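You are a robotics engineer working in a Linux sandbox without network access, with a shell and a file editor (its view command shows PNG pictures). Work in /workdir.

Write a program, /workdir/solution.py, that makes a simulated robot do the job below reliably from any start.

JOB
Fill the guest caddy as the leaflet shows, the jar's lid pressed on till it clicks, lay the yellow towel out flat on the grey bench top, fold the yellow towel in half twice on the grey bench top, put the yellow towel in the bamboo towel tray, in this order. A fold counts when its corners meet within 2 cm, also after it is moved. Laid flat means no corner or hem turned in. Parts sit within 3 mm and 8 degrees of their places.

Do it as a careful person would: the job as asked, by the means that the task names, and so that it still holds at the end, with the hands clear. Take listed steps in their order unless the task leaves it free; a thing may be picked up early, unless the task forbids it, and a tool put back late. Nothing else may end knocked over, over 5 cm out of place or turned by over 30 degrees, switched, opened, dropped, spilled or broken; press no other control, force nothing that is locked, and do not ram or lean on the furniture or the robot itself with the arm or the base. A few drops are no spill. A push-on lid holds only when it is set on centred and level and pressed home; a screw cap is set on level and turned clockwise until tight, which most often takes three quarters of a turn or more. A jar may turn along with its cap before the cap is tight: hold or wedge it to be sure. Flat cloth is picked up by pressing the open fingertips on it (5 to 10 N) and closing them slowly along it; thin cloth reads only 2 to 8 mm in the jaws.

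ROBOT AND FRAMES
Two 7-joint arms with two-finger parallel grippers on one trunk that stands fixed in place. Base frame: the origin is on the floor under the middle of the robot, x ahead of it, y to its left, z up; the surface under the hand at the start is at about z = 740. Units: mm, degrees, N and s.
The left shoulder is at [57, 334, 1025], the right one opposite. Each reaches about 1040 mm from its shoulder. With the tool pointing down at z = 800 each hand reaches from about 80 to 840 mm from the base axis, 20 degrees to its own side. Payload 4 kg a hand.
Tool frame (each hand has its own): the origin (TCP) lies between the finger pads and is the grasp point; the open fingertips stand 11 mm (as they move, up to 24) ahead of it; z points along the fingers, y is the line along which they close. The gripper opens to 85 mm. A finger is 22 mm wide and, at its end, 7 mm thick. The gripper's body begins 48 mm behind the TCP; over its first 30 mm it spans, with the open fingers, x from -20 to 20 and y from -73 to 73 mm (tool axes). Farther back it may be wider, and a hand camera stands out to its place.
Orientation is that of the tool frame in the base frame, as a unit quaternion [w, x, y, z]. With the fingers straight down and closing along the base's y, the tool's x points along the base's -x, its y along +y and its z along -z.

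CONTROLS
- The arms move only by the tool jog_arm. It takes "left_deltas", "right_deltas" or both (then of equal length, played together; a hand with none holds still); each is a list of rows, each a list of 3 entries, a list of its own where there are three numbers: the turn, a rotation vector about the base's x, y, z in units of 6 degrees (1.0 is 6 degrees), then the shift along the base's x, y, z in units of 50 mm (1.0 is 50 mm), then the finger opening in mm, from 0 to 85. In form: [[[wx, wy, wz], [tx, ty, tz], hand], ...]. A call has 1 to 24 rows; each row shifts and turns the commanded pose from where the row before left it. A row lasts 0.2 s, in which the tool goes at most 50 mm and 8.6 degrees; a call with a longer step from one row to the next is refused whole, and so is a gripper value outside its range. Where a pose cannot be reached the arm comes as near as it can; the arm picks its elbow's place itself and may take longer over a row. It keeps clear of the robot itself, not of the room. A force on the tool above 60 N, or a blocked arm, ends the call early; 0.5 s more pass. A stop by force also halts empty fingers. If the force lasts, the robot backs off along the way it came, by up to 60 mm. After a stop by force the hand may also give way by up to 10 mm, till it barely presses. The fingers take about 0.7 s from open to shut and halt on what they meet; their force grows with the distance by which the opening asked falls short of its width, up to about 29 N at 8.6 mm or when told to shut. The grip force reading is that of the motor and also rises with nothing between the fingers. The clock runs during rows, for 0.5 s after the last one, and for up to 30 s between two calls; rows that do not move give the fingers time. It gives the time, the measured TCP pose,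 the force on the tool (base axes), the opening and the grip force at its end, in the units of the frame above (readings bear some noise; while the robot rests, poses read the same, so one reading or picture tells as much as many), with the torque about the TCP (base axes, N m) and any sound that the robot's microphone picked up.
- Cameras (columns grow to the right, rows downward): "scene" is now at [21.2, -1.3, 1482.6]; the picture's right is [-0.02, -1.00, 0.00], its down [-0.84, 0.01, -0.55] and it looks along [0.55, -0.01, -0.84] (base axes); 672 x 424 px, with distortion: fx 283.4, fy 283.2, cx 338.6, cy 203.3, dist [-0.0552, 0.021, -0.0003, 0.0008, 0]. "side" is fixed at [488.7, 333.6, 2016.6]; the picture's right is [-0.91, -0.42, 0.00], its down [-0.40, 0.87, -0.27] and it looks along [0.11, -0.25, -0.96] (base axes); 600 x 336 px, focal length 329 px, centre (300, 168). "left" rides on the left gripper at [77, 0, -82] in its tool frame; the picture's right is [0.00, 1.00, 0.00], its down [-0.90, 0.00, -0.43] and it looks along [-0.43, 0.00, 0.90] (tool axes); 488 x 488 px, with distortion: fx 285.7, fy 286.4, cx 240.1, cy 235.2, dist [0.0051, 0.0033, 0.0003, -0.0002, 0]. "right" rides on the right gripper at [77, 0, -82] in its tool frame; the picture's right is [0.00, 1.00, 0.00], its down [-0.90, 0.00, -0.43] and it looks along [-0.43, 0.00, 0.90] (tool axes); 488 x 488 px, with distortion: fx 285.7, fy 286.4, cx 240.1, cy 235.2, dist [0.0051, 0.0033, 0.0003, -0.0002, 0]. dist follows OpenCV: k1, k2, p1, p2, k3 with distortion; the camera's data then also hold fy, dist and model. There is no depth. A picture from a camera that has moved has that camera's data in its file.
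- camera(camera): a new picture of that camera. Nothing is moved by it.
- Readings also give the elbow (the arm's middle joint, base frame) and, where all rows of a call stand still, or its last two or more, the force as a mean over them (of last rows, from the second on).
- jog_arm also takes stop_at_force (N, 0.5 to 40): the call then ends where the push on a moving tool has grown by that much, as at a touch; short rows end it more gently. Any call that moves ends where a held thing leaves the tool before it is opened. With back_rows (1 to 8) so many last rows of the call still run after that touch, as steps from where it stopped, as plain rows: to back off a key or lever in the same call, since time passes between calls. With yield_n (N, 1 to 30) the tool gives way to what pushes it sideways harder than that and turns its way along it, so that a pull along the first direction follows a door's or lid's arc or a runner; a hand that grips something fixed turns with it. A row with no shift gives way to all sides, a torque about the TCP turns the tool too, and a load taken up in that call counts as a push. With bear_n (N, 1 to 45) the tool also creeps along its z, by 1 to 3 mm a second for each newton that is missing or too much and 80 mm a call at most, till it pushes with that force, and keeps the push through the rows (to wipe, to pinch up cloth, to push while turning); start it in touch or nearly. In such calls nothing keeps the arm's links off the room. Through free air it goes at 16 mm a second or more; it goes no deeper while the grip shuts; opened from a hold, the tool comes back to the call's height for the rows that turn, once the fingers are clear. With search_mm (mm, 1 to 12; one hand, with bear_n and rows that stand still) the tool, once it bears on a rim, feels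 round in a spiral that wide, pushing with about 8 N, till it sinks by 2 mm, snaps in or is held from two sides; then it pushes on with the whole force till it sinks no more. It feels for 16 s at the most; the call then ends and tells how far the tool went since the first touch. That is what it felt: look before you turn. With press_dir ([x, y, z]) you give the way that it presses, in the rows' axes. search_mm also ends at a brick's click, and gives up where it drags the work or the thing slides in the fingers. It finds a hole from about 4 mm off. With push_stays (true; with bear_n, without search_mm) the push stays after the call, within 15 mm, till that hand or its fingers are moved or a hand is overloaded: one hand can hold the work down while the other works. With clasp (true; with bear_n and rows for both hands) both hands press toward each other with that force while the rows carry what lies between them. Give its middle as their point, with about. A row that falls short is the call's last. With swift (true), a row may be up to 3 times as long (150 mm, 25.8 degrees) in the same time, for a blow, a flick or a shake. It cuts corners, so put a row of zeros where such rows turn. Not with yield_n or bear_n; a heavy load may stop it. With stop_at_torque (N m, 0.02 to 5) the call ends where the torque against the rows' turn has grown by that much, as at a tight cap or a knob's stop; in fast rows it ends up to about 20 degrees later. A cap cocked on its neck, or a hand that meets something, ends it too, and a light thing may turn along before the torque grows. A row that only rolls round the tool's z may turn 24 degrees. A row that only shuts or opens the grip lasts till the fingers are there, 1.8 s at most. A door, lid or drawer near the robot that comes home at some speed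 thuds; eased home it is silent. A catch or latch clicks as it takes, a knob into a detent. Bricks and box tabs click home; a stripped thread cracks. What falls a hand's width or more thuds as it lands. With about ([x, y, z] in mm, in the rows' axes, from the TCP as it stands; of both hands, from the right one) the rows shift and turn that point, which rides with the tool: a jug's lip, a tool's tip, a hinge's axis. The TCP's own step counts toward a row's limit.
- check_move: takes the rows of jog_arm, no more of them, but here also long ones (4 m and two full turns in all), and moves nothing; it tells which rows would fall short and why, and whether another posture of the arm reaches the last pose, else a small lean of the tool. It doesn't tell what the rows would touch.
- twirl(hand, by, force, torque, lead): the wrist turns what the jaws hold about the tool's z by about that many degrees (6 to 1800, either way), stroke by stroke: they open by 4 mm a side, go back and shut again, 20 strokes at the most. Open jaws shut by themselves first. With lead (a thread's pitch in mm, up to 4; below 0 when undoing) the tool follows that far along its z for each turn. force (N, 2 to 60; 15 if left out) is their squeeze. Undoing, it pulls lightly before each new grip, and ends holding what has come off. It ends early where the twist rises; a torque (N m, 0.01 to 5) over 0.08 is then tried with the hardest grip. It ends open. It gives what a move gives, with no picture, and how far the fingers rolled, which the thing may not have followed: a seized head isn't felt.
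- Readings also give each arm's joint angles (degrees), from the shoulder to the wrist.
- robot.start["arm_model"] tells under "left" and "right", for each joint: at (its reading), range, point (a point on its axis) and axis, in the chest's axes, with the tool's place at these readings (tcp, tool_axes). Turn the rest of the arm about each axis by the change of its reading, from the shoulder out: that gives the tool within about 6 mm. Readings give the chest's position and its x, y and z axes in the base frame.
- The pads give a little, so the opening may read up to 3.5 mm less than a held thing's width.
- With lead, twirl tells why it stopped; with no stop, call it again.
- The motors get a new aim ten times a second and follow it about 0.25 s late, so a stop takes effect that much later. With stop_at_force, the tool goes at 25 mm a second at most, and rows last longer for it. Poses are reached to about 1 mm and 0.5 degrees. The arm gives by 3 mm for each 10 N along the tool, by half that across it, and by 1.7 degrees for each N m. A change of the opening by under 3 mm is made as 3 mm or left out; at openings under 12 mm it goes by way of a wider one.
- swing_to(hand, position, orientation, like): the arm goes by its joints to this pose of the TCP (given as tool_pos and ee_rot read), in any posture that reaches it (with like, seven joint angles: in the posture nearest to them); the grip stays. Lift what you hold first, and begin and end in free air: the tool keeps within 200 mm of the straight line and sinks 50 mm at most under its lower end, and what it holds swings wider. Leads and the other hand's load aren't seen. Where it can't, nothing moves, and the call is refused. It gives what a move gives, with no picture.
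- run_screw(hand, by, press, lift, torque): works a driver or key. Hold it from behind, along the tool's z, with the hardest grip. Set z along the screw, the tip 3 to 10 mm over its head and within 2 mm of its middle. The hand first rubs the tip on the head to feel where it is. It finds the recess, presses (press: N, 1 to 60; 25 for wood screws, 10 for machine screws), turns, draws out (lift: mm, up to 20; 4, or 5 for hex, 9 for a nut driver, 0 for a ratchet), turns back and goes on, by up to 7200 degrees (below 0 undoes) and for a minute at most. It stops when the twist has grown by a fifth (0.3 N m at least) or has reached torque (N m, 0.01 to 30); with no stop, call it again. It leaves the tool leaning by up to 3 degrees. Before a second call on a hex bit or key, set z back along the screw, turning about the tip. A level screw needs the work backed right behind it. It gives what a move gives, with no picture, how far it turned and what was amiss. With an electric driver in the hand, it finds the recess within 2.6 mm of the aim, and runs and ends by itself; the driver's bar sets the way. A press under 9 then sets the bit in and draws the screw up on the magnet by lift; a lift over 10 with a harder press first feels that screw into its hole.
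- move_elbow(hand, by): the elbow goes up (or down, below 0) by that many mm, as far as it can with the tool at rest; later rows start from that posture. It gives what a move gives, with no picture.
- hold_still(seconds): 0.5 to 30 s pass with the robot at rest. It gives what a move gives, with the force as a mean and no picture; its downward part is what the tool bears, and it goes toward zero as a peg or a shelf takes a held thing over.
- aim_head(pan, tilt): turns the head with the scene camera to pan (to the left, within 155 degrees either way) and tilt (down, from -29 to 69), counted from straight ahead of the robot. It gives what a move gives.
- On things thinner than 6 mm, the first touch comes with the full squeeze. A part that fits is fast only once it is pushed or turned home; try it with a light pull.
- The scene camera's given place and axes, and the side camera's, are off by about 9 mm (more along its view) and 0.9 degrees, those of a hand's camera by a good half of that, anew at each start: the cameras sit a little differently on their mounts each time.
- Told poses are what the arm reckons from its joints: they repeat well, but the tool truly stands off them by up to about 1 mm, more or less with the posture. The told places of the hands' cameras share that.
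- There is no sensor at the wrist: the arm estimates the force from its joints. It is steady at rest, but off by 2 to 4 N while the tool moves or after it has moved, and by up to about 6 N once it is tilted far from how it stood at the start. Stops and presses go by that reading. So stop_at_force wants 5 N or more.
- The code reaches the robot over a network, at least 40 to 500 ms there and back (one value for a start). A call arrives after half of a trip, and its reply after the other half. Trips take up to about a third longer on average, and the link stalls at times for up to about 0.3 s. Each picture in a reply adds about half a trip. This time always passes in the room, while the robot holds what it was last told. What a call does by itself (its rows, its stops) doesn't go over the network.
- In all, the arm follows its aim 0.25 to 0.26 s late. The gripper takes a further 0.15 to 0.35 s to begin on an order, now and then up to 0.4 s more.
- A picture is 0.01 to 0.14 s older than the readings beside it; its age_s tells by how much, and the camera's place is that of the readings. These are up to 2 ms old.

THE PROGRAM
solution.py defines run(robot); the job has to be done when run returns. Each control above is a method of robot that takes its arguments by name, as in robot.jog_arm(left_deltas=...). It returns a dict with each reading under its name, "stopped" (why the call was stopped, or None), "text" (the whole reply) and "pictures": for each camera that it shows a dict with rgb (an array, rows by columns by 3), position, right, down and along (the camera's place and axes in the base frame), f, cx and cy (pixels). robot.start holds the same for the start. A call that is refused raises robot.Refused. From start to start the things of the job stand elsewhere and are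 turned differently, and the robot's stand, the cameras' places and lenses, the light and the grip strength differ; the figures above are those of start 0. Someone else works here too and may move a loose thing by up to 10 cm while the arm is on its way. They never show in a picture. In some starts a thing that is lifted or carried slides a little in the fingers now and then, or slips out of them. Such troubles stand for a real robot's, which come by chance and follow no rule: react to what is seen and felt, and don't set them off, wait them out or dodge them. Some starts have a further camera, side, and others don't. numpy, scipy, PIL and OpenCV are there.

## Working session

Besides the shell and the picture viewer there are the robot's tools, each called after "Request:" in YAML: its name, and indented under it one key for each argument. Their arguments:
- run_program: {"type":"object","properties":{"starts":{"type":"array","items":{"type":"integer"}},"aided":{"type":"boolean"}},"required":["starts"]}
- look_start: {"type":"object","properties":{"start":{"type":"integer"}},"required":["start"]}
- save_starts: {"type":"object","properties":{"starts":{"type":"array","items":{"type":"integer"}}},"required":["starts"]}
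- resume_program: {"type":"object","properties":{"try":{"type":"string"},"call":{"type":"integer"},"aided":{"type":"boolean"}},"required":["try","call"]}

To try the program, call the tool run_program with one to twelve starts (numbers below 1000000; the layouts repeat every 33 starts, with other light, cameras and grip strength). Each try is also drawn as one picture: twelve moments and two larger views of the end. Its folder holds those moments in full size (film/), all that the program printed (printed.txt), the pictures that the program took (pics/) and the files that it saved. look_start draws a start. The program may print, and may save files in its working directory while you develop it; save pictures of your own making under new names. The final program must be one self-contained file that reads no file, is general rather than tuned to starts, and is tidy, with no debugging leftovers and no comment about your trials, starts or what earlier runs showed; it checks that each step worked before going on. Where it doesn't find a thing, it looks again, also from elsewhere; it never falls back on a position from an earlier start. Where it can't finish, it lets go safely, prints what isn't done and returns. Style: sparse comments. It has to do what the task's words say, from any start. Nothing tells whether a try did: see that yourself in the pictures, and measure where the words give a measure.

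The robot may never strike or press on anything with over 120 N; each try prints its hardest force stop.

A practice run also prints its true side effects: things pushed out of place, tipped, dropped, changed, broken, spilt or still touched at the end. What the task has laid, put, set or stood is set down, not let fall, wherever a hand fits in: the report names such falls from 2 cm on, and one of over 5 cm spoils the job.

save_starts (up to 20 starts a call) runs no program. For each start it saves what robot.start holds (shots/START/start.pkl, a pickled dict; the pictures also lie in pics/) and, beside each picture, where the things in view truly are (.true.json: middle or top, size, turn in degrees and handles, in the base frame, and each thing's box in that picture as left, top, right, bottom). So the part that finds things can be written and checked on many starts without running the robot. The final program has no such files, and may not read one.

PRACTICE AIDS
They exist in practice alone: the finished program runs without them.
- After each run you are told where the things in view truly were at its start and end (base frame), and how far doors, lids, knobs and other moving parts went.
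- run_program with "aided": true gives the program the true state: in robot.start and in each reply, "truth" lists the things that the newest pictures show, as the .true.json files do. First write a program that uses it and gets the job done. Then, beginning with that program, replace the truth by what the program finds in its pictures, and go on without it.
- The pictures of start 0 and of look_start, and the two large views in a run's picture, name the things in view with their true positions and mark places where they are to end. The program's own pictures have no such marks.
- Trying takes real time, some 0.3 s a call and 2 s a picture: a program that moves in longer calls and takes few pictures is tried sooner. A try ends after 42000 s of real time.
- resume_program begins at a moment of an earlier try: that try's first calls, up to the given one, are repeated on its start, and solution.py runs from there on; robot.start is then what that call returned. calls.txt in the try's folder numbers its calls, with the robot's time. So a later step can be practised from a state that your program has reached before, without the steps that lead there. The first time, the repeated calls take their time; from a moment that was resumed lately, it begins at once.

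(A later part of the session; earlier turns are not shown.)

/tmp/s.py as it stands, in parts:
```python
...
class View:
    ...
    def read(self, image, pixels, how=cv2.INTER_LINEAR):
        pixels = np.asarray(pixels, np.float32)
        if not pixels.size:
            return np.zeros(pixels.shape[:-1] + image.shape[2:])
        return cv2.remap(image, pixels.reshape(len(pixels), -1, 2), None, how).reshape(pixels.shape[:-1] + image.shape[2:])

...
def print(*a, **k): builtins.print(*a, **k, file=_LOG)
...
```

```bash
cd /workdir; for d in runs/075_start*; do echo == $d; grep -h "OFFS" $d/log.txt | sed 's/OFFS //; s/ top.*//' | cut -c1-120; done | head -200
```

```text
== runs/075_start1000
laid 0 [0, 65, 65, 14, -14, -14, 0, 0] L -13.2 +9.3 +5.0 R -16.0 +6.3 +29.0 w 292 296 yaw 3.0
late 0 yawp L -13.8 +8.4 +5.0 R +2.9 +5.0 +9.0 w 294 298 yaw 7.2
laid 1 [60, 30, 30, 14, -34, -34, 25, 0] L -4.1 +13.0 +7.0 R -0.2 +10.8 +8.0 w 297 299 yaw 1.3
late 1 pull L -3.8 +12.1 +7.0 R -0.5 +10.8 +8.0 w 297 298 yaw -0.1
laid 2 [60, 65, 30, 26, -34, -34, 0, 0] L -2.5 +11.4 +7.0 R +2.2 +9.6 +8.0 w 297 299 yaw 3.9
late 2 tiltl L -2.6 +11.4 +7.0 R +2.9 +10.2 +8.0 w 298 299 yaw 3.1
laid 3 [60, 65, 65, 14, 6, -14, 25, 8] L -12.2 +0.1 +6.0 R +5.0 -0.2 +8.0 w 298 298 yaw 1.4
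late 3 drift L -11.6 -0.8 +6.0 R +5.8 +0.4 +8.0 w 298 298 yaw 1.2
laid 4 [110, 30, 65, 2, -34, 6, -25, 8] L -4.1 +11.4 +2.0 R +7.1 +9.7 +8.0 w 296 298 yaw 6.7
late 4 drift L -4.2 +11.4 +2.0 R +7.6 +8.9 +9.0 w 296 298 yaw 6.4
laid 5 [0, 30, 30, 26, 6, 6, -25, 8] L -9.0 +9.6 +0.0 R -5.4 +9.6 +8.0 w 298 299 yaw 1.5
late 5 drift L -8.7 +9.8 +0.0 R -3.8 +9.5 +8.0 w 298 298 yaw 3.1
laid 6 [0, 30, 30, 14, 6, 6, 0, 0] L -6.1 +14.3 +0.0 R -7.5 +14.4 +8.0 w 298 298 yaw -2.1
late 6 yawp L -5.7 +14.0 +0.0 R -7.5 +13.0 +8.0 w 297 299 yaw 6.2
laid 7 [0, 30, 30, 14, 6, 6, 0, 0] L -5.2 +14.9 +0.0 R -7.4 +14.5 +8.0 w 298 299 yaw -1.6
free L -5.2 +14.9 +0.0 R -7.4 +14.5 +8.0 w 297 298 yaw -1.5
== runs/075_start1003
laid 0 [0, 65, 65, 14, -14, -14, 0, 0] L -16.2 +6.5 +3.0 R -6.6 +3.8 +4.0 w 296 299 yaw -1.2
late 0 yawp L -16.0 +5.9 +3.0 R -2.4 +4.4 +4.0 w 296 298 yaw 6.7
laid 1 [0, 65, 30, 2, -14, 6, 0, 8] L -45.9 +5.8 +2.0 R -8.3 +7.2 +8.0 w 296 297 yaw -7.9
late 1 half L -45.7 +4.5 +2.0 R -9.9 +8.6 +4.0 w 297 295 yaw -4.2
laid 2 [0, 65, 30, 14, -14, -14, 0, 8] L -43.7 +9.2 +2.0 R -34.1 +6.5 +2.0 w 296 299 yaw -1.7
late 2 yawp L -44.5 +8.4 +2.0 R -34.0 +6.8 +2.0 w 296 298 yaw 3.5
laid 3 [60, 65, 30, 14, -34, -14, 0, 0] L -39.9 +9.8 +1.0 R -33.0 +8.6 +3.0 w 297 298 yaw 0.9
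late 3 tiltl L -40.5 +10.4 +1.0 R -33.6 +9.3 +3.0 w 297 298 yaw 0.6
laid 4 [110, 30, 30, 2, -14, -14, 25, 0] L -44.4 +8.9 +2.0 R -34.4 +8.7 +3.0 w 297 297 yaw 0.6
late 4 yawm L -44.2 +8.4 +2.0 R -35.0 +8.7 +3.0 w 298 298 yaw -6.4
laid 5 [110, 65, 30, 14, 6, 6, 0, 0] L -45.0 +9.5 +2.0 R -39.4 +8.5 +1.0 w 298 299 yaw 2.1
late 5 drift L -47.1 -1.9 +2.0 R -39.5 +8.2 +1.0 w 294 284 yaw 1.7
laid 6 [60, 65, 30, 14, -14, 6, -25, 0] L -42.2 +9.0 +2.0 R -36.1 +10.7 +3.0 w 298 296 yaw 2.1
late 6 drift L -42.3 +8.4 +2.0 R -35.4 +10.7 +3.0 w 298 296 yaw 1.2
laid 7 [0, 65, 65, 14, -14, -14, 0, 0] L -43.2 +2.0 +2.0 R -27.4 +2.8 +9.0 w 297 296 yaw -1.6
free L -42.4 +2.8 +2.0 R -28.8 +3.1 +10.0 w 296 296 yaw -1.5
== runs/075_start1006
laid 0 [0, 65, 65, 14, -14, -14, 0, 0] L -11.7 +15.0 +0.0 R -11.7 +15.0 +1.0 w 296 297 yaw -1.9
late 0 pull L -11.3 +15.3 +0.0 R -7.9 +14.3 +2.0 w 296 297 yaw -3.5
laid 1 [0, 30, 65, 26, -34, -14, -25, 0] L -6.4 +12.6 +0.0 R -0.5 +13.0 +7.0 w 297 297 yaw 1.1
late 1 half L -6.6 +12.4 +0.0 R -1.3 +13.4 +7.0 w 297 297 yaw 3.9
laid 2 [0, 30, 30, 14, -34, -14, 25, 8] L -8.3 +11.3 +0.0 R -32.5 +7.2 +27.0 w 288 295 yaw -0.1
late 2 tiltl L -7.5 +11.9 +0.0 R -32.5 +7.2 +27.0 w 288 295 yaw -0.2
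laid 3 [0, 65, 65, 14, -34, 6, 0, 8] L -4.1 +8.1 +3.0 R -16.6 +7.0 +25.0 w 291 293 yaw 2.6
late 3 tiltl L -3.3 +8.6 +3.0 R -16.6 +7.0 +26.0 w 291 294 yaw 2.6
laid 4 [0, 65, 30, 14, -14, -14, 0, 0] L -18.4 +10.6 +0.0 R -1.3 +10.7 +7.0 w 297 297 yaw -4.8
late 4 drift L -17.5 +10.2 +0.0 R -1.9 +10.1 +7.0 w 297 297 yaw -3.5
laid 5 [0, 65, 30, 26, -34, -34, 25, 0] L -15.6 +11.4 +0.0 R -36.9 +0.1 +23.0 w 283 296 yaw 3.3
late 5 yawp L -15.9 +10.8 +0.0 R -27.2 -4.2 +17.0 w 280 296 yaw 8.2
laid 6 [110, 65, 65, 14, -34, -14, 25, 0] L -6.7 +6.3 +4.0 R +6.9 +5.9 +6.0 w 298 299 yaw 1.7
late 6 half L -6.0 +6.8 +4.0 R +8.2 +5.7 +6.0 w 297 299 yaw 1.1
laid 7 [0, 30, 65, 26, -34, -14, -25, 0] L -8.4 +6.2 +2.0 R +7.4 +6.8 +6.0 w 298 298 yaw -0.7
free L -8.6 +4.8 +2.0 R +7.4 +6.8 +6.0 w 298 297 yaw -0.7
== runs/075_start1009
== runs/075_start1012
laid 0 [0, 65, 65, 14, -14, -14, 0, 0] L -15.8 +5.2 +4.0 R +1.2 +4.8 +7.0 w 297 298 yaw -3.0
late 0 half L -14.9 +5.4 +5.0 R +2.3 +5.3 +7.0 w 297 297 yaw 0.6
laid 1 [0, 30, 65, 2, -34, -14, 25, 8] L -10.6 -0.1 +6.0 R +7.8 +0.2 +7.0 w 298 298 yaw -5.5
late 1 yawm L -11.3 -0.9 +6.0 R +7.7 +1.3 +7.0 w 298 296 yaw -13.6
laid 2 [110, 65, 30, 14, 6, -34, 0, 8] L -13.0 +0.0 +6.0 R +3.9 +1.3 +7.0 w 299 298 yaw 3.6
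late 2 yawm L -13.5 +0.1 +5.0 R +3.6 +0.5 +7.0 w 297 298 yaw -5.7
laid 3 [60, 30, 65, 14, -34, -14, 0, 0] L -7.0 +1.1 +6.0 R +7.6 +3.1 +7.0 w 299 298 yaw -0.0
late 3 pull L -6.3 +1.3 +6.0 R +8.1 +2.8 +7.0 w 299 298 yaw -4.0
laid 4 [60, 30, 65, 26, 6, 6, 0, 0] L -13.6 -6.6 +5.0 R +6.6 -2.8 +6.0 w 299 296 yaw 2.5
late 4 tiltl L -13.6 -6.7 +5.0 R +6.1 -1.9 +6.0 w 299 295 yaw 2.3
laid 5 [60, 65, 30, 2, 6, -14, 0, 0] L -15.2 -0.8 +5.0 R -4.2 +0.8 +6.0 w 299 298 yaw 1.4
late 5 yawm L -14.2 -0.7 +5.0 R -4.2 +1.6 +6.0 w 299 297 yaw -6.3
laid 6 [60, 65, 65, 2, 6, -14, 0, 0] L -17.4 -4.9 +4.0 R +2.1 -4.7 +6.0 w 299 299 yaw 0.8
late 6 tiltl L -17.3 -5.0 +4.0 R +2.9 -4.1 +6.0 w 299 299 yaw 0.4
laid 7 [60, 30, 65, 14, -34, -14, 0, 0] L -10.8 -0.5 +6.0 R +2.8 -0.4 +6.0 w 298 298 yaw -0.4
free L -11.0 -1.9 +6.0 R +3.4 -1.2 +6.0 w 298 298 yaw -0.1
== runs/075_start1021
laid 0 [0, 65, 65, 14, -14, -14, 0, 0] L -14.1 +1.2 +6.0 R -6.3 +1.2 +5.0 w 298 298 yaw -4.1
late 0 yawp L -15.5 +1.9 +6.0 R -3.8 +2.3 +5.0 w 297 297 yaw 3.2
laid 1 [0, 30, 30, 14, 6, -34, -25, 8] L -7.6 +5.7 +6.0 R -9.8 +5.4 +4.0 w 298 298 yaw 1.7
late 1 yawp L -7.7 +7.0 +6.0 R -7.6 +4.8 +3.0 w 297 299 yaw 4.9
laid 2 [60, 65, 65, 26, -34, -14, -25, 0] L -1.0 +5.3 +7.0 R +3.4 +5.8 +6.0 w 299 299 yaw 3.4
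late 2 half L +0.3 +7.2 +18.0 R +3.6 +5.7 +6.0 w 295 297 yaw 4.7
laid 3 [60, 30, 65, 2, -34, 6, 0, 0] L -35.8 +4.6 +1.0 R -26.9 +1.5 +6.0 w 297 300 yaw -2.8
late 3 tiltl L -35.0 +4.9 +1.0 R -26.7 +2.7 +6.0 w 297 299 yaw -3.3
laid 4 [60, 65, 30, 2, -14, 6, 25, 8] L -12.2 -1.0 +5.0 R -3.6 -0.4 +6.0 w 299 298 yaw -3.7
late 4 yawm L -12.0 -1.4 +5.0 R -3.6 +0.5 +6.0 w 300 298 yaw -12.4
laid 5 [60, 30, 30, 2, -14, 6, -25, 0] L -7.9 +7.9 +5.0 R -1.0 +6.6 +5.0 w 299 300 yaw 1.1
late 5 half L -10.0 +0.6 +10.0 R -1.4 +7.5 +5.0 w 292 286 yaw 2.6
laid 6 [110, 30, 30, 26, -14, -14, 0, 0] L -7.3 +6.1 +5.0 R -1.8 +4.8 +6.0 w 299 300 yaw 4.5
late 6 yawm L -7.4 +5.5 +5.0 R -1.8 +5.1 +6.0 w 299 300 yaw -4.9
laid 7 [60, 30, 30, 2, -14, 6, -25, 0] L -9.9 +9.0 +4.0 R -3.5 +8.5 +6.0 w 299 300 yaw 1.4
free L -9.3 +8.2 +3.0 R -2.6 +9.1 +6.0 w 300 299 yaw 1.5
== runs/075_start991
laid 0 [0, 65, 65, 14, -14, -14, 0, 0] L +5.3 +21.4 +6.0 R -2.5 +21.8 +7.0 w 299 299 yaw -0.7
late 0 pull L +5.4 +20.7 +6.0 R -1.6 +21.6 +7.0 w 298 298 yaw -2.1
laid 1 [110, 30, 65, 2, 6, -14, 0, 0] L +5.6 +23.4 +6.0 R +0.3 +22.5 +6.0 w 297 298 yaw 4.5
late 1 pull L +6.1 +23.4 +6.0 R +0.9 +22.0 +6.0 w 298 299 yaw -1.2
laid 2 [110, 65, 30, 14, 6, 6, 25, 8] L -1.3 +20.5 +8.0 R -11.1 +19.0 +5.0 w 297 299 yaw 3.2
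late 2 yawm L +0.5 +21.3 +8.0 R -11.7 +20.2 +5.0 w 297 299 yaw -4.0
laid 3 [0, 30, 30, 2, -14, -14, -25, 0] L -16.2 +30.7 +12.0 R -4.7 +24.6 +6.0 w 290 296 yaw -3.4
late 3 yawm L +8.2 +26.6 +2.0 R -3.2 +25.6 +6.0 w 297 298 yaw -6.7
laid 4 [60, 65, 30, 2, 6, -14, 25, 8] L +0.9 +19.2 +7.0 R -9.1 +19.4 +6.0 w 299 299 yaw 0.1
late 4 pull L +1.0 +19.8 +7.0 R -9.0 +19.6 +6.0 w 298 298 yaw -1.9
laid 5 [60, 30, 65, 14, -34, 6, -25, 0] L +6.6 +25.4 +3.0 R -1.6 +23.3 +6.0 w 297 299 yaw 1.0
late 5 half L +6.7 +25.4 +2.0 R -1.6 +23.3 +6.0 w 297 300 yaw 1.1
laid 6 [110, 65, 30, 26, -14, -14, 25, 8] L +0.7 +17.2 +7.0 R -3.4 +18.1 +6.0 w 298 298 yaw 2.9
late 6 drift L +0.1 +18.0 +7.0 R -3.0 +17.2 +6.0 w 297 298 yaw 2.5
laid 7 [110, 65, 30, 26, -14, -14, 25, 8] L +1.2 +16.4 +7.0 R -3.8 +16.7 +6.0 w 299 298 yaw 2.5
free L +1.2 +16.4 +7.0 R -4.6 +16.1 +6.0 w 298 298 yaw 2.6
== runs/075_start992
laid 0 [0, 65, 65, 14, -14, -14, 0, 0] L -13.8 +9.6 +4.0 R -9.7 +7.7 +6.0 w 297 299 yaw -1.8
late 0 drift L -12.9 +10.3 +4.0 R -9.5 +9.1 +7.0 w 297 299 yaw -1.5
laid 1 [60, 65, 30, 14, 6, -14, 25, 0] L -16.2 +9.5 +2.0 R -9.8 +9.0 +7.0 w 298 298 yaw 1.7
late 1 half L -16.0 +9.8 +2.0 R -9.6 +9.2 +7.0 w 298 298 yaw 2.8
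laid 2 [110, 65, 30, 2, -14, 6, 0, 0] L -21.0 +19.8 +0.0 R -26.9 +16.0 +2.0 w 295 298 yaw 3.3
late 2 tiltl L -21.7 +20.4 +0.0 R -27.0 +15.8 +2.0 w 294 299 yaw 2.8
laid 3 [0, 65, 65, 26, 6, 6, 0, 8] L -8.9 +11.3 +4.0 R -59.5 +0.9 +10.0 w 284 299 yaw 9.9
late 3 drift L -10.4 +10.2 +4.0 R -35.2 +5.4 +23.0 w 291 298 yaw 6.6
laid 4 [60, 30, 65, 26, -34, 6, 25, 0] L -4.3 +10.3 +5.0 R +0.4 +8.6 +6.0 w 298 300 yaw 3.1
late 4 yawm L -3.1 +10.8 +6.0 R +0.4 +9.9 +6.0 w 298 299 yaw -6.4
laid 5 [60, 30, 65, 2, -14, -14, -25, 0] L -6.4 +10.1 +3.0 R +3.5 +9.4 +6.0 w 299 299 yaw 3.6
late 5 half L -7.1 +9.8 +3.0 R +2.9 +8.8 +6.0 w 298 299 yaw 4.9
laid 6 [0, 30, 65, 2, 6, -14, 0, 0] L -6.5 +10.1 +3.0 R -1.7 +8.8 +6.0 w 298 299 yaw -1.6
late 6 yawp L -6.8 +10.0 +3.0 R -1.3 +8.4 +6.0 w 297 299 yaw 6.6
laid 7 [60, 30, 65, 2, -14, -14, -25, 0] L -7.2 +13.2 +3.0 R +2.4 +11.0 +6.0 w 298 300 yaw 3.5
free L -6.6 +12.4 +3.0 R +2.5 +11.0 +6.0 w 297 299 yaw 3.6
== runs/075_start994
laid 0 [0, 65, 65, 14, -14, -14, 0, 0] L -6.4 +15.2 +7.0 R -9.2 +15.6 +3.0 w 299 299 yaw -1.0
late 0 tiltl L -6.4 +15.2 +7.0 R -9.8 +16.4 +3.0 w 299 298 yaw -1.0
laid 1 [60, 30, 65, 26, 6, -14, -25, 8] L -13.1 +13.3 +5.0 R -20.4 +16.1 +0.0 w 300 297 yaw 6.9
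late 1 yawp L -13.3 +12.2 +5.0 R -20.5 +15.1 +0.0 w 297 294 yaw 7.9
laid 2 [0, 30, 65, 26, 6, -14, -25, 0] L -6.1 +16.1 +6.0 R -23.8 +18.4 -1.0 w 299 297 yaw 5.2
late 2 half L -5.9 +16.1 +6.0 R -24.3 +19.0 -1.0 w 300 297 yaw 9.0
laid 3 [0, 30, 30, 14, -14, -14, 0, 0] L -8.8 +14.7 +7.0 R -6.6 +15.1 +3.0 w 299 298 yaw -1.5
late 3 half L -5.6 +15.5 +7.0 R -7.0 +15.8 +3.0 w 299 299 yaw 2.0
laid 4 [0, 65, 30, 2, -14, -34, 0, 8] L -10.2 +11.0 +6.0 R -3.7 +12.5 +4.0 w 299 298 yaw -3.2
late 4 half L -8.1 +11.4 +7.0 R -5.1 +12.3 +4.0 w 299 298 yaw 0.7
laid 5 [110, 65, 30, 2, -14, -14, 0, 8] L -6.3 +16.1 +7.0 R -18.4 +16.9 +0.0 w 298 298 yaw 4.7
late 5 drift L -5.7 +15.2 +7.0 R -19.8 +17.2 +1.0 w 298 297 yaw 4.7
laid 6 [0, 65, 65, 26, -34, -14, -25, 8] L -1.9 +8.3 +7.0 R +0.4 +8.6 +5.0 w 298 298 yaw 2.9
late 6 yawm L -0.2 +7.8 +7.0 R -0.2 +7.8 +4.0 w 298 298 yaw -5.2
laid 7 [0, 30, 30, 14, -14, -14, 0, 0] L -6.7 +13.7 +7.0 R -10.7 +15.7 +3.0 w 300 298 yaw -1.4
free L -6.5 +15.2 +7.0 R -10.7 +15.8 +3.0 w 298 298 yaw -1.1
== runs/075_start995
laid 0 [0, 65, 65, 14, -14, -14, 0, 0] L -13.6 -0.4 +7.0 R +4.0 -1.9 +7.0 w 296 298 yaw -1.7
late 0 half L -12.2 +0.3 +7.0 R +3.3 -1.4 +7.0 w 296 298 yaw 2.3
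laid 1 [0, 65, 65, 14, -14, -14, 25, 8] L -14.2 +0.2 +6.0 R +2.0 -0.9 +8.0 w 296 298 yaw -2.4
late 1 half L -13.0 -0.7 +7.0 R +2.0 -1.0 +8.0 w 297 298 yaw 0.4
laid 2 [0, 30, 65, 26, -14, 6, -25, 0] L -12.9 +6.0 +4.0 R -45.2 -0.7 +24.0 w 288 297 yaw 10.2
late 2 pull L -12.7 +5.0 +4.0 R -20.7 -8.5 +22.0 w 282 296 yaw 3.4
laid 3 [110, 30, 65, 14, 6, -14, -25, 8] L -16.2 +7.9 +2.0 R -7.1 +6.2 +8.0 w 296 298 yaw 5.5
late 3 half L -15.4 +8.3 +2.0 R -8.0 +5.7 +8.0 w 295 298 yaw 5.3
laid 4 [60, 65, 65, 14, -14, 6, 25, 0] L -7.7 +4.6 +6.0 R +1.7 +4.7 +9.0 w 297 297 yaw 3.2
late 4 drift L -8.3 +5.3 +6.0 R +1.7 +4.7 +9.0 w 297 298 yaw 2.7
laid 5 [60, 65, 65, 14, -34, 6, 0, 0] L -2.3 +7.9 +7.0 R -1.8 +7.0 +9.0 w 297 298 yaw 5.5
late 5 half L -2.1 +8.0 +7.0 R -0.8 +7.6 +8.0 w 298 298 yaw 6.9
laid 6 [0, 30, 65, 26, 6, 6, 0, 8] L -5.4 +7.5 +6.0 R -60.3 +3.6 +1.0 w 287 296 yaw 12.8
late 6 half L -4.6 +6.6 +7.0 R -7.7 +6.1 +8.0 w 297 298 yaw 8.1
laid 7 [60, 65, 65, 14, -34, 6, 0, 0] L -2.9 +8.8 +7.0 R -2.4 +7.9 +8.0 w 298 299 yaw 5.3
free L -2.3 +7.9 +7.0 R -2.3 +7.9 +9.0 w 298 298 yaw 5.6
== runs/075_start997
laid 0 [0, 65, 65, 14, -14, -14, 0, 0] L -8.4 +1.3 +10.0 R +5.2 +1.4 +6.0 w 297 298 yaw -0.5
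late 0 half L -9.1 +1.2 +10.0 R +6.1 +1.6 +6.0 w 298 298 yaw 3.1
laid 1 [60, 30, 65, 2, 6, -14, -25, 0] L -11.5 +3.6 +2.0 R +10.6 +1.7 +5.0 w 297 299 yaw 4.9
late 1 pull L -13.9 +2.9 +0.0 R +9.5 +2.5 +5.0 w 298 299 yaw -2.9
laid 2 [60, 30, 65, 14, -34, 6, 0, 0] L -5.7 +9.4 +5.0 R +1.1 +7.7 +6.0 w 298 299 yaw 4.6
late 2 drift L -6.1 +8.0 +5.0 R +1.1 +7.7 +6.0 w 298 298 yaw 4.2
laid 3 [110, 30, 65, 26, 6, 6, 0, 8] L -5.4 +6.3 +5.0 R -5.4 +4.0 +6.0 w 297 300 yaw 9.4
late 3 half L -4.9 +5.4 +5.0 R -5.8 +5.0 +6.0 w 297 298 yaw 9.9
laid 4 [0, 30, 65, 2, -14, -14, -25, 8] L -6.2 +5.4 +5.0 R +4.9 +3.4 +5.0 w 297 300 yaw 1.1
late 4 yawm L -6.0 +5.3 +5.0 R +3.8 +3.3 +5.0 w 297 299 yaw -5.3
laid 5 [60, 30, 65, 26, 6, -14, 25, 8] L -4.2 +6.8 +5.0 R +1.0 +4.1 +6.0 w 296 299 yaw 4.0
late 5 tiltl L -4.2 +6.8 +5.0 R +0.1 +3.6 +6.0 w 296 299 yaw 4.0
laid 6 [60, 30, 30, 14, -34, -14, 0, 0] L -6.1 +12.8 +3.0 R -3.6 +10.8 +6.0 w 297 299 yaw 2.5
late 6 pull L -4.3 +12.9 +4.0 R -3.4 +9.9 +6.0 w 296 299 yaw 0.5
laid 7 [60, 30, 30, 14, -34, -14, 0, 0] L -3.1 +15.9 +3.0 R -4.5 +12.5 +6.0 w 297 300 yaw 3.1
free L -2.5 +15.0 +3.0 R -4.4 +12.6 +6.0 w 296 299 yaw 3.5
== runs/075_start999
laid 0 [0, 65, 65, 14, -14, -14, 0, 0] L -7.9 +9.0 +8.0 R +4.0 +8.0 +9.0 w 297 299 yaw -0.5
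late 0 half L -6.8 +8.7 +8.0 R +3.2 +8.0 +8.0 w 298 299 yaw 3.1
laid 1 [110, 30, 30, 2, 6, -34, 25, 0] L -4.5 +10.2 +8.0 R -3.1 +10.0 +8.0 w 299 299 yaw 1.8
late 1 yawp L -5.4 +9.6 +8.0 R +3.2 +6.4 +9.0 w 295 298 yaw 6.3
laid 2 [0, 65, 30, 2, 6, -14, 0, 8] L -10.0 +11.2 +6.0 R -4.4 +10.5 +8.0 w 297 298 yaw -1.8
late 2 pull L -10.0 +11.2 +6.0 R -5.0 +11.3 +8.0 w 298 298 yaw -1.9
laid 3 [60, 30, 30, 14, -34, -34, -25, 0] L -3.4 +14.5 +5.0 R +3.3 +15.2 +9.0 w 299 298 yaw 3.2
late 3 yawp L -3.5 +15.4 +5.0 R +4.2 +14.2 +9.0 w 296 297 yaw 4.8
laid 4 [0, 30, 65, 26, 6, -14, -25, 0] L -4.3 +7.9 +6.0 R +10.6 +7.5 +9.0 w 298 299 yaw 1.0
late 4 yawp L -4.2 +6.8 +6.0 R +10.0 +8.5 +9.0 w 299 298 yaw 4.5
laid 5 [0, 65, 30, 26, -14, -34, 0, 8] L -6.0 +9.3 +5.0 R +3.4 +10.3 +8.0 w 299 298 yaw -2.2
late 5 yawp L -5.6 +9.5 +5.0 R +4.7 +9.7 +9.0 w 298 298 yaw 5.6
laid 6 [60, 65, 30, 26, 6, 6, 25, 0] L -13.7 +11.3 +2.0 R -8.7 +11.0 +5.0 w 298 298 yaw 1.9
late 6 drift L -13.7 +11.2 +2.0 R -8.7 +11.0 +5.0 w 298 298 yaw 1.7
laid 7 [60, 30, 30, 14, -34, -34, -25, 0] L -3.5 +12.1 +5.0 R +0.9 +12.8 +6.0 w 299 298 yaw 1.4
free L -3.2 +13.6 +5.0 R +1.0 +12.8 +6.0 w 298 299 yaw 1.7
```

```bash
cd /workdir; cat > dev/t34.py <<'E'
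import re,glob,numpy as np,itertools
np.set_printoptions(precision=1,suppress=True,linewidth=200)
R=[]
for d in sorted(glob.glob('runs/075_start*')):
    log=open(d+'/log.txt').read()
    for m in re.finditer(r'OFFS laid (\d) \[(.*?)\] L (\S+) (\S+) (\S+) R (\S+) (\S+) (\S+)',log):
        R.append((d[14:],int(m[1]),[float(x) for x in m[2].split(',')],[float(x) for x in m.groups()[2:]]))
S=sorted({r[0] for r in R}); names='drift tl tr lag wl wr dz slack k'.split(); sc=np.array([60,-35,-35,12,-20,-20,25,8,7.]); b0=np.array([0,65,65,14,-14,-14,0,0,0.])
ok=[r for r in R if min(r[3][0],r[3][3])>-25 and max(r[3][2],r[3][5])<15]
print(len(R),len(ok))
X=np.array([[*((np.r_[r[2],r[1]]-b0)/sc),*[r[0]==s for s in S]] for r in ok],float)
print(dict(zip(names,sc)))
for n,f in dict(e=lambda o:(o[1]+o[4])/2,xL=lambda o:o[0],xR=lambda o:o[3],obl=lambda o:o[0]-o[3],ehel=lambda o:(o[1]+o[4])/2-(o[0]-o[3])/3).items():
    y=np.array([f(r[3]) for r in ok]); c=np.linalg.lstsq(X,y,rcond=None)[0]; res=y-X@c; s=res.std()*np.sqrt(len(y)/(len(y)-np.linalg.matrix_rank(X)))
    print(n,c[:9],'+-',(s*np.sqrt(np.diag(np.linalg.pinv(X.T@X))))[:9],'res %.1f'%s,'int',c[9:])
for r in R:
    if r not in ok: print(r)
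E
python3 dev/t34.py; for d in runs/075_start*; do echo == $d $(grep -h "OFFS free" $d/log.txt | cut -c10-55); grep -hE "SCORE (fold2|tray|caddy)" $d/log.txt | cut -c1-170; done
```

```text
88 72
{'drift': np.float64(60.0), 'tl': np.float64(-35.0), 'tr': np.float64(-35.0), 'lag': np.float64(12.0), 'wl': np.float64(-20.0), 'wr': np.float64(-20.0), 'dz': np.float64(25.0), 'slack': np.float64(8.0), 'k': np.float64(7.0)}
e [ 0.3  1.9  4.  -0.2  1.  -1.2 -1.4 -2.  -2.5] +- [0.6 0.8 0.9 0.5 0.5 0.7 0.6 0.8 1.2] res 2.7 int [ 7.9  5.2  9.  -0.5  1.3 20.2  8.9 13.1  5.1  5.3  8.8]
xL [ 1.1  1.1 -3.3  0.6  2.1  1.   0.6 -0.6  3.1] +- [0.8 1.1 1.3 0.6 0.6 0.9 0.8 1.1 1.7] res 3.7 int [ -6.4 -16.2 -13.5 -14.7  -8.6   0.1 -11.   -7.7 -11.8  -8.5  -6.7]
xR [-0.4 -0.2 -6.3 -1.1  2.3  2.6  0.2  0.6  4.4] +- [1.  1.5 1.7 0.9 0.8 1.2 1.  1.4 2.2] res 4.9 int [  2.5  -6.6  -1.5   3.1   0.   -1.5  -3.  -10.5  -1.6   1.5   3.2]
obl [ 1.5  1.4  3.   1.7 -0.1 -1.7  0.4 -1.1 -1.3] +- [1.2 1.9 2.1 1.1 1.  1.5 1.3 1.8 2.7] res 6.2 int [ -9.   -9.6 -12.  -17.8  -8.6   1.6  -8.    2.7 -10.2 -10.   -9.9]
ehel [-0.2  1.5  3.  -0.8  1.  -0.7 -1.6 -1.6 -2.1] +- [0.4 0.6 0.7 0.4 0.4 0.5 0.4 0.6 0.9] res 2.1 int [10.9  8.4 13.   5.5  4.2 19.6 11.6 12.2  8.5  8.6 12.1]
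('1000', 0, [0.0, 65.0, 65.0, 14.0, -14.0, -14.0, 0.0, 0.0], [-13.2, 9.3, 5.0, -16.0, 6.3, 29.0])
('1003', 1, [0.0, 65.0, 30.0, 2.0, -14.0, 6.0, 0.0, 8.0], [-45.9, 5.8, 2.0, -8.3, 7.2, 8.0])
('1003', 2, [0.0, 65.0, 30.0, 14.0, -14.0, -14.0, 0.0, 8.0], [-43.7, 9.2, 2.0, -34.1, 6.5, 2.0])
('1003', 3, [60.0, 65.0, 30.0, 14.0, -34.0, -14.0, 0.0, 0.0], [-39.9, 9.8, 1.0, -33.0, 8.6, 3.0])
('1003', 4, [110.0, 30.0, 30.0, 2.0, -14.0, -14.0, 25.0, 0.0], [-44.4, 8.9, 2.0, -34.4, 8.7, 3.0])
('1003', 5, [110.0, 65.0, 30.0, 14.0, 6.0, 6.0, 0.0, 0.0], [-45.0, 9.5, 2.0, -39.4, 8.5, 1.0])
('1003', 6, [60.0, 65.0, 30.0, 14.0, -14.0, 6.0, -25.0, 0.0], [-42.2, 9.0, 2.0, -36.1, 10.7, 3.0])
('1003', 7, [0.0, 65.0, 65.0, 14.0, -14.0, -14.0, 0.0, 0.0], [-43.2, 2.0, 2.0, -27.4, 2.8, 9.0])
('1006', 2, [0.0, 30.0, 30.0, 14.0, -34.0, -14.0, 25.0, 8.0], [-8.3, 11.3, 0.0, -32.5, 7.2, 27.0])
('1006', 3, [0.0, 65.0, 65.0, 14.0, -34.0, 6.0, 0.0, 8.0], [-4.1, 8.1, 3.0, -16.6, 7.0, 25.0])
('1006', 5, [0.0, 65.0, 30.0, 26.0, -34.0, -34.0, 25.0, 0.0], [-15.6, 11.4, 0.0, -36.9, 0.1, 23.0])
('1021', 3, [60.0, 30.0, 65.0, 2.0, -34.0, 6.0, 0.0, 0.0], [-35.8, 4.6, 1.0, -26.9, 1.5, 6.0])
('992', 2, [110.0, 65.0, 30.0, 2.0, -14.0, 6.0, 0.0, 0.0], [-21.0, 19.8, 0.0, -26.9, 16.0, 2.0])
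('992', 3, [0.0, 65.0, 65.0, 26.0, 6.0, 6.0, 0.0, 8.0], [-8.9, 11.3, 4.0, -59.5, 0.9, 10.0])
('995', 2, [0.0, 30.0, 65.0, 26.0, -14.0, 6.0, -25.0, 0.0], [-12.9, 6.0, 4.0, -45.2, -0.7, 24.0])
('995', 6, [0.0, 30.0, 65.0, 26.0, 6.0, 6.0, 0.0, 8.0], [-5.4, 7.5, 6.0, -60.3, 3.6, 1.0])
== runs/075_start1000 L -5.2 +14.9 +0.0 R -7.4 +14.5 +8.0 w 297 298
SCORE fold2 t 418.4 open 0.27 top 777.0 spread 16 pairs [5, 6] [[435, -21, 743], [432, -17, 760], [430, -11, 752], [440, -6, 743]]
SCORE tray t 475.3 open 0.27 top 778.0 spread 18 pairs [7, 8] [[550, -380, 749], [542, -379, 766], [543, -372, 760], [551, -363, 751]]
== runs/075_start1003 L -42.4 +2.8 +2.0 R -28.8 +3.1 +10.0 w 296 29
SCORE fold2 t 424.1 open 0.27 top 788.0 spread 98 pairs [6, 43] [[459, -45, 743], [426, -109, 785], [425, -11, 750], [427, -17, 744]]
== runs/075_start1006 L -8.6 +4.8 +2.0 R +7.4 +6.8 +6.0 w 298 297 y
SCORE caddy t 490.4 all in
SCORE fold2 t 934.9 open 0.28 top 776.0 spread 19 pairs [3, 11] [[484, -131, 743], [465, -129, 761], [481, -118, 755], [480, -121, 745]]
SCORE tray t 982.0 open 0.27 top 780.0 spread 22 pairs [4, 9] [[592, -488, 749], [586, -496, 766], [595, -476, 762], [597, -480, 751]]
== runs/075_start1009
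== runs/075_start1012 L -11.0 -1.9 +6.0 R +3.4 -1.2 +6.0 w 298 298
SCORE fold2 t 502.0 open 0.27 top 779.0 spread 23 pairs [6, 9] [[433, -9, 743], [412, -17, 759], [429, -1, 756], [423, -3, 749]]
SCORE tray t 551.4 open 0.26 top 775.0 spread 26 pairs [3, 12] [[524, -389, 749], [525, -403, 765], [535, -379, 762], [526, -387, 755]]
== runs/075_start1021 L -9.3 +8.2 +3.0 R -2.6 +9.1 +6.0 w 300 299 y
SCORE caddy t 326.5 [('soap', array([2.3, 1.4, 1. ]), 0, 1.0)]
SCORE fold2 t 703.2 open 0.28 top 773.0 spread 21 pairs [1, 11] [[448, -61, 743], [436, -68, 760], [446, -50, 757], [445, -49, 747]]
SCORE tray t 756.7 open 0.28 top 774.0 spread 22 pairs [1, 10] [[534, -435, 749], [531, -446, 766], [535, -424, 763], [535, -425, 755]]
== runs/075_start991 L +1.2 +16.4 +7.0 R -4.6 +16.1 +6.0 w 298 298
SCORE fold2 t 430.5 open 0.27 top 773.0 spread 17 pairs [5, 9] [[466, 10, 743], [466, 20, 764], [467, 25, 754], [476, 24, 750]]
SCORE tray t 487.9 open 0.27 top 779.0 spread 21 pairs [11, 11] [[544, -387, 749], [530, -382, 765], [536, -373, 760], [547, -370, 755]]
== runs/075_start992 L -6.6 +12.4 +3.0 R +2.5 +11.0 +6.0 w 297 299
SCORE fold2 t 411.3 open 0.27 top 776.0 spread 16 pairs [3, 8] [[441, -17, 743], [434, -13, 759], [444, -1, 755], [442, -3, 746]]
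SCORE tray t 469.6 open 0.28 top 778.0 spread 21 pairs [3, 13] [[537, -390, 749], [524, -392, 765], [534, -374, 761], [535, -377, 754]]
== runs/075_start994 L -6.5 +15.2 +7.0 R -10.7 +15.8 +3.0 w 298 29
SCORE fold2 t 401.5 open 0.28 top 779.0 spread 20 pairs [5, 7] [[420, -29, 743], [422, -34, 764], [415, -17, 754], [421, -14, 749]]
SCORE tray t 455.9 open 0.28 top 783.0 spread 29 pairs [8, 16] [[517, -393, 749], [536, -390, 770], [529, -376, 759], [534, -370, 755]]
== runs/075_start995 L -2.3 +7.9 +7.0 R -2.3 +7.9 +9.0 w 298 298 y
SCORE fold2 t 413.0 open 0.28 top 778.0 spread 17 pairs [3, 6] [[414, -14, 743], [410, -18, 760], [418, -3, 756], [417, -6, 750]]
SCORE tray t 464.2 open 0.27 top 781.0 spread 22 pairs [4, 6] [[526, -394, 749], [525, -400, 766], [532, -379, 763], [533, -383, 756]]
== runs/075_start997 L -2.5 +15.0 +3.0 R -4.4 +12.6 +6.0 w 296 299
SCORE fold2 t 462.2 open 0.28 top 775.0 spread 17 pairs [1, 3] [[414, -15, 743], [411, -15, 765], [419, 0, 752], [419, -1, 746]]
SCORE tray t 523.2 open 0.27 top 776.0 spread 21 pairs [2, 9] [[541, -378, 749], [533, -382, 770], [540, -362, 759], [542, -363, 753]]
== runs/075_start999 L -3.2 +13.6 +5.0 R +1.0 +12.8 +6.0 w 298 299
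SCORE fold2 t 434.7 open 0.27 top 776.0 spread 17 pairs [2, 6] [[443, -16, 743], [436, -15, 768], [442, -14, 756], [449, -4, 748]]
SCORE tray t 489.2 open 0.27 top 784.0 spread 24 pairs [6, 9] [[519, -392, 749], [527, -389, 773], [531, -385, 762], [535, -374, 753]]
```

```bash
cd /workdir; for s in 1009 1003; do echo == $s; grep -hE "^  >|SCORE|Trouble" runs/075_start$s/log.txt | grep -vE "plan|calibration" | cut -c1-170 | head -70; done; grep -h "> tray" runs/075_start*/log.txt | cut -c20-110
```

```text
== 1009
  > find caddy [570.4 141.8 750.4] yaw -85.6 q 0.94 0.86 1.00 err [ 1.4 -6.2 -2.6] tilt 0 |
  > tray towel tray [ 633.8 -450.3  754. ] yaw -0.3 q 0.59 0.78 0.95 err [ 3.8 -0.3  8. ] tilt None |
  > bench {'front': 215.0, 'left': 566.0, 'z': 740.0}
  > quad [[778, -84], [646, 16], [528, -204], [569, -220]] [1, 1, 1, 0] 34 [226.  44. 348.  45.] [132.  22.] -34 0.26
  > pinched [4.4]
  > tip (array([326.5,  24.7]), 76, 467)
  > pinched [7.6]
  > span 456.3358973549589
  > peaks [array([ 200.9, -116.5])]
  > pinched [4.4]
  > quad [[709, -2], [344, -69], [330, -307], [725, -283]] [0, 0, 1, 1] 41 [21. 55. -4. 13.] [ 28. -20.] 7 0.88
  > marks [0.009, 0.021, 0.14, 0.001]
  > quad [[648, 36], [301, 50], [243, -232], [636, -260]] [1, 0, 1, 1] 40 [45.  7. -3. -3.] [-42.  43.] -3 1.0
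  > marks [0.001, 0.002, 0.115, 0.003]
  > pinched [6.1, 4.4]
  > quad [[696, -1], [347, 4], [328, -291], [723, -292]] [1, 0, 1, 1] 17 [43. -2. -4.  1.] [25. -0.] 0 0.99
  > marks [0.004, 0.001, 0.144, 0.003]
  > quad [[628, 22], [248, 3], [248, -294], [648, -272]] [1, 0, 1, 1] 16 [11. -3. -8. -1.] [-55.  10.] 3 1.03
  > marks [0.003, 0.002, 0.098, 0.003]
  > pinched [4.4, 4.4]
  > quad [[697, 0], [329, 2], [328, -295], [726, -291]] [1, 1, 1, 1] 8 [24. -3. -6.  1.] [21. -1.] 0 1.0
  > marks [0.002, 0.003, 0.158, 0.001]
== 1003
  > find caddy [554.5 137.3 751.8] yaw 172.4 q 1.00 0.80 1.00 err [ 7.5 -0.7 -1.2] tilt 0 |
  > tray towel tray [ 633.  -450.4  754. ] yaw 179.4 q 0.65 0.70 0.90 err [ 3.  -0.4  8. ] tilt None |
  > bench {'front': 212.0, 'left': 563.0, 'z': 740.0}
  > quad [[739, -57], [583, 12], [526, -236], [565, -236]] [1, 1, 1, 0] 29 [221.  40. 352.  45.] [108.  29.] -20 0.27
  > pinched [4.3]
  > tip (array([293. ,  -1.3]), 87, 440)
  > pinched [6.8]
  > span 457.7343369172049
  > peaks [array([ 231.9, -137.3])]
  > pinched [4.3]
  > quad [[713, -10], [343, -14], [325, -313], [705, -309]] [1, 1, 1, 1] 18 [22. -5. 11. -5.] [26. -4.] 1 0.95
  > marks [0.003, 0.002, 0.18, 0.002]
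  > quad [[647, -6], [248, -9], [248, -308], [647, -303]] [1, 1, 1, 1] 4 [-7. -5. -7. -4.] [-48.   2.] 1 1.03
  > marks [0.001, 0.003, 0.169, 0.004]
SCORE flat t 218.0 open 1.0 top 746.0 spread 498 pairs [295, 299] [[645, -5, 744], [648, -300, 743], [250, -309, 745], [248, -10, 745]]
  > pinched [6.0, 7.6]
  > fold1 [[587, -137], [431, -18], [256, -262], [415, -372]] [196. 300. 194. 292.] 7
SCORE fold1 t 373.2 open 0.51 top 757.0 spread 302 pairs [29, 43] [[461, -46, 743], [281, -281, 743], [260, -261, 753], [429, -18, 745]]
  > span [431.2 -14.2] [ 253.8 -263.6] 306.1 [298.9 297.8]
  > pinched [14.4, 13.2]
  > edge [429.2  -7. ] [-5.8  4.7]
  > fold2 [[585, -136], [427, -12], [337, -126], [496, -252]] [200. 145. 203. 146.] 13
SCORE fold2 t 424.1 open 0.27 top 788.0 spread 98 pairs [6, 43] [[459, -45, 743], [426, -109, 785], [425, -11, 750], [427, -17, 744]]
  > shortfall 109
  > Trouble the second fold went wrong
  > quad [[586, -134], [427, -11], [338, -128], [495, -252]] [1, 1, 0, 1] 12 [191. 147. 192. 145.] [-34.  27.] -38 0.27
  > pinched [10.8]
  > tip (array([ 305.4, -124.7]), 61, 326)
  > tip (array([ 248.3, -120.9]), 79, 336)
  > Trouble the towel was not held by a corner
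  > quad [[341, -125], [234, -138], [302, -478], [384, -421]] [1, 0, 1, 0] 56 [284. -53. 293.  -6.] [-180. -132.] 20 0.36
  > pinched [6.5, 3.6]
  > quad [[705, -21], [314, -36], [327, -333], [721, -308]] [1, 1, 1, 1] 5 [ 0. -4. -3.  6.] [ 21. -17.] 3 1.01
  > marks [0.003, 0.002, 0.183, 0.001]
 [ 639.7 -450.9  754. ] yaw -179.4 q 0.63 0.88 0.72 err [ 9.7 -0.9  8. ] tilt None |
 [ 639.9 -450.8  754. ] yaw -179.5 q 0.64 0.92 0.72 err [ 9.9 -0.8  8. ] tilt None |
 [ 631.4 -456.2  754. ] yaw 0.5 q 0.51 0.35 1.00 err [ 1.4 -6.2  0. ] tilt 0 |
 [ 633.  -450.4  754. ] yaw 179.4 q 0.65 0.70 0.90 err [ 3.  -0.4  8. ] tilt None |
 [ 686.4 -549.6  754. ] yaw 0.1 q 0.71 0.87 0.92 err [6.4 0.4 8. ] tilt None |
 [ 685.9 -554.   754. ] yaw 0.0 q 0.69 0.87 0.91 err [ 5.9 -4.   8. ] tilt None |
 [ 679. -555.  754.] yaw 0.0 q 0.57 0.38 1.00 err [-1. -5.  0.] tilt 0 |
 [ 633.8 -450.3  754. ] yaw -0.3 q 0.59 0.78 0.95 err [ 3.8 -0.3  8. ] tilt None |
 [ 625.9 -455.5  754. ] yaw -0.1 q 0.69 0.59 0.86 err [-4.1 -5.5  8. ] tilt None |
 [ 627.6 -456.2  754. ] yaw -0.0 q 0.71 0.58 0.84 err [-2.4 -6.2  8. ] tilt None |
 [ 629.6 -450.3  754. ] yaw -0.1 q 0.53 0.11 1.00 err [-0.4 -0.3  0. ] tilt 0 |
 [ 629.2 -502.2  754. ] yaw -0.3 q 0.60 0.79 0.75 err [-0.8 -2.2  8. ] tilt None |
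 [ 632.1 -502.6  754. ] yaw -0.5 q 0.68 0.74 0.85 err [ 2.1 -2.6  8. ] tilt None |
 [ 629.8 -502.4  754. ] yaw -0.3 q 0.52 0.28 1.00 err [-0.2 -2.4  0. ] tilt 0 |
 [ 637.3 -454.   754. ] yaw 0.6 q 0.52 0.82 0.78 err [ 7.3 -4.   8. ] tilt None |
 [ 633.3 -448.   754. ] yaw 0.4 q 0.60 0.69 0.84 err [3.3 2.  8. ] tilt None |
 [ 631.3 -448.5  754. ] yaw 0.5 q 0.75 0.33 1.00 err [1.3 1.5 0. ] tilt 0 |
 [ 632.9 -449.3  754. ] yaw -179.9 q 0.61 0.73 0.94 err [2.9 0.7 8. ] tilt None |
 [ 630.6 -449.3  754. ] yaw 0.2 q 0.72 0.69 0.88 err [0.6 0.7 8. ] tilt None |
 [ 628.9 -449.5  754. ] yaw 0.3 q 0.57 0.34 1.00 err [-1.1  0.5  0. ] tilt 0 |
 [ 626.1 -451.   754. ] yaw 0.4 q 0.67 0.72 0.89 err [-3.9 -1.   8. ] tilt None |
 [ 626.9 -450.4  754. ] yaw 0.1 q 0.67 0.72 0.89 err [-3.1 -0.4  8. ] tilt None |
 [ 627.5 -452.   754. ] yaw -0.9 q 0.51 0.26 1.00 err [-2.5 -2.   0. ] tilt 0 |
 [ 629.5 -449.5  754. ] yaw -0.2 q 0.72 0.71 0.74 err [-0.5  0.5  8. ] tilt None |
 [ 629.7 -449.9  754. ] yaw -0.4 q 0.65 0.70 0.83 err [-0.3  0.1  8. ] tilt None |
 [ 629.9 -449.2  754. ] yaw -0.1 q 0.52 0.27 1.00 err [-0.1  0.8  0. ] tilt 0 |
 [ 629.4 -450.   754. ] yaw 179.9 q 0.71 0.75 0.89 err [-0.6 -0.   8. ] tilt None |
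 [ 629.4 -450.   754. ] yaw -0.2 q 0.67 0.78 0.87 err [-0.6 -0.   8. ] tilt None |
 [ 629.3 -454.9  754. ] yaw -0.0 q 0.61 0.65 1.00 err [-0.7 -4.9  0. ] tilt 0 |
 [ 634.1 -451.5  754. ] yaw -0.5 q 0.55 0.73 0.86 err [ 4.1 -1.5  8. ] tilt None |
 [ 628.  -452.9  754. ] yaw 178.3 q 0.61 0.70 0.85 err [-2.  -2.9  8. ] tilt None |
 [ 629.7 -450.2  754. ] yaw -0.3 q 0.52 0.28 1.00 err [-0.3 -0.2  0. ] tilt 0 |
```

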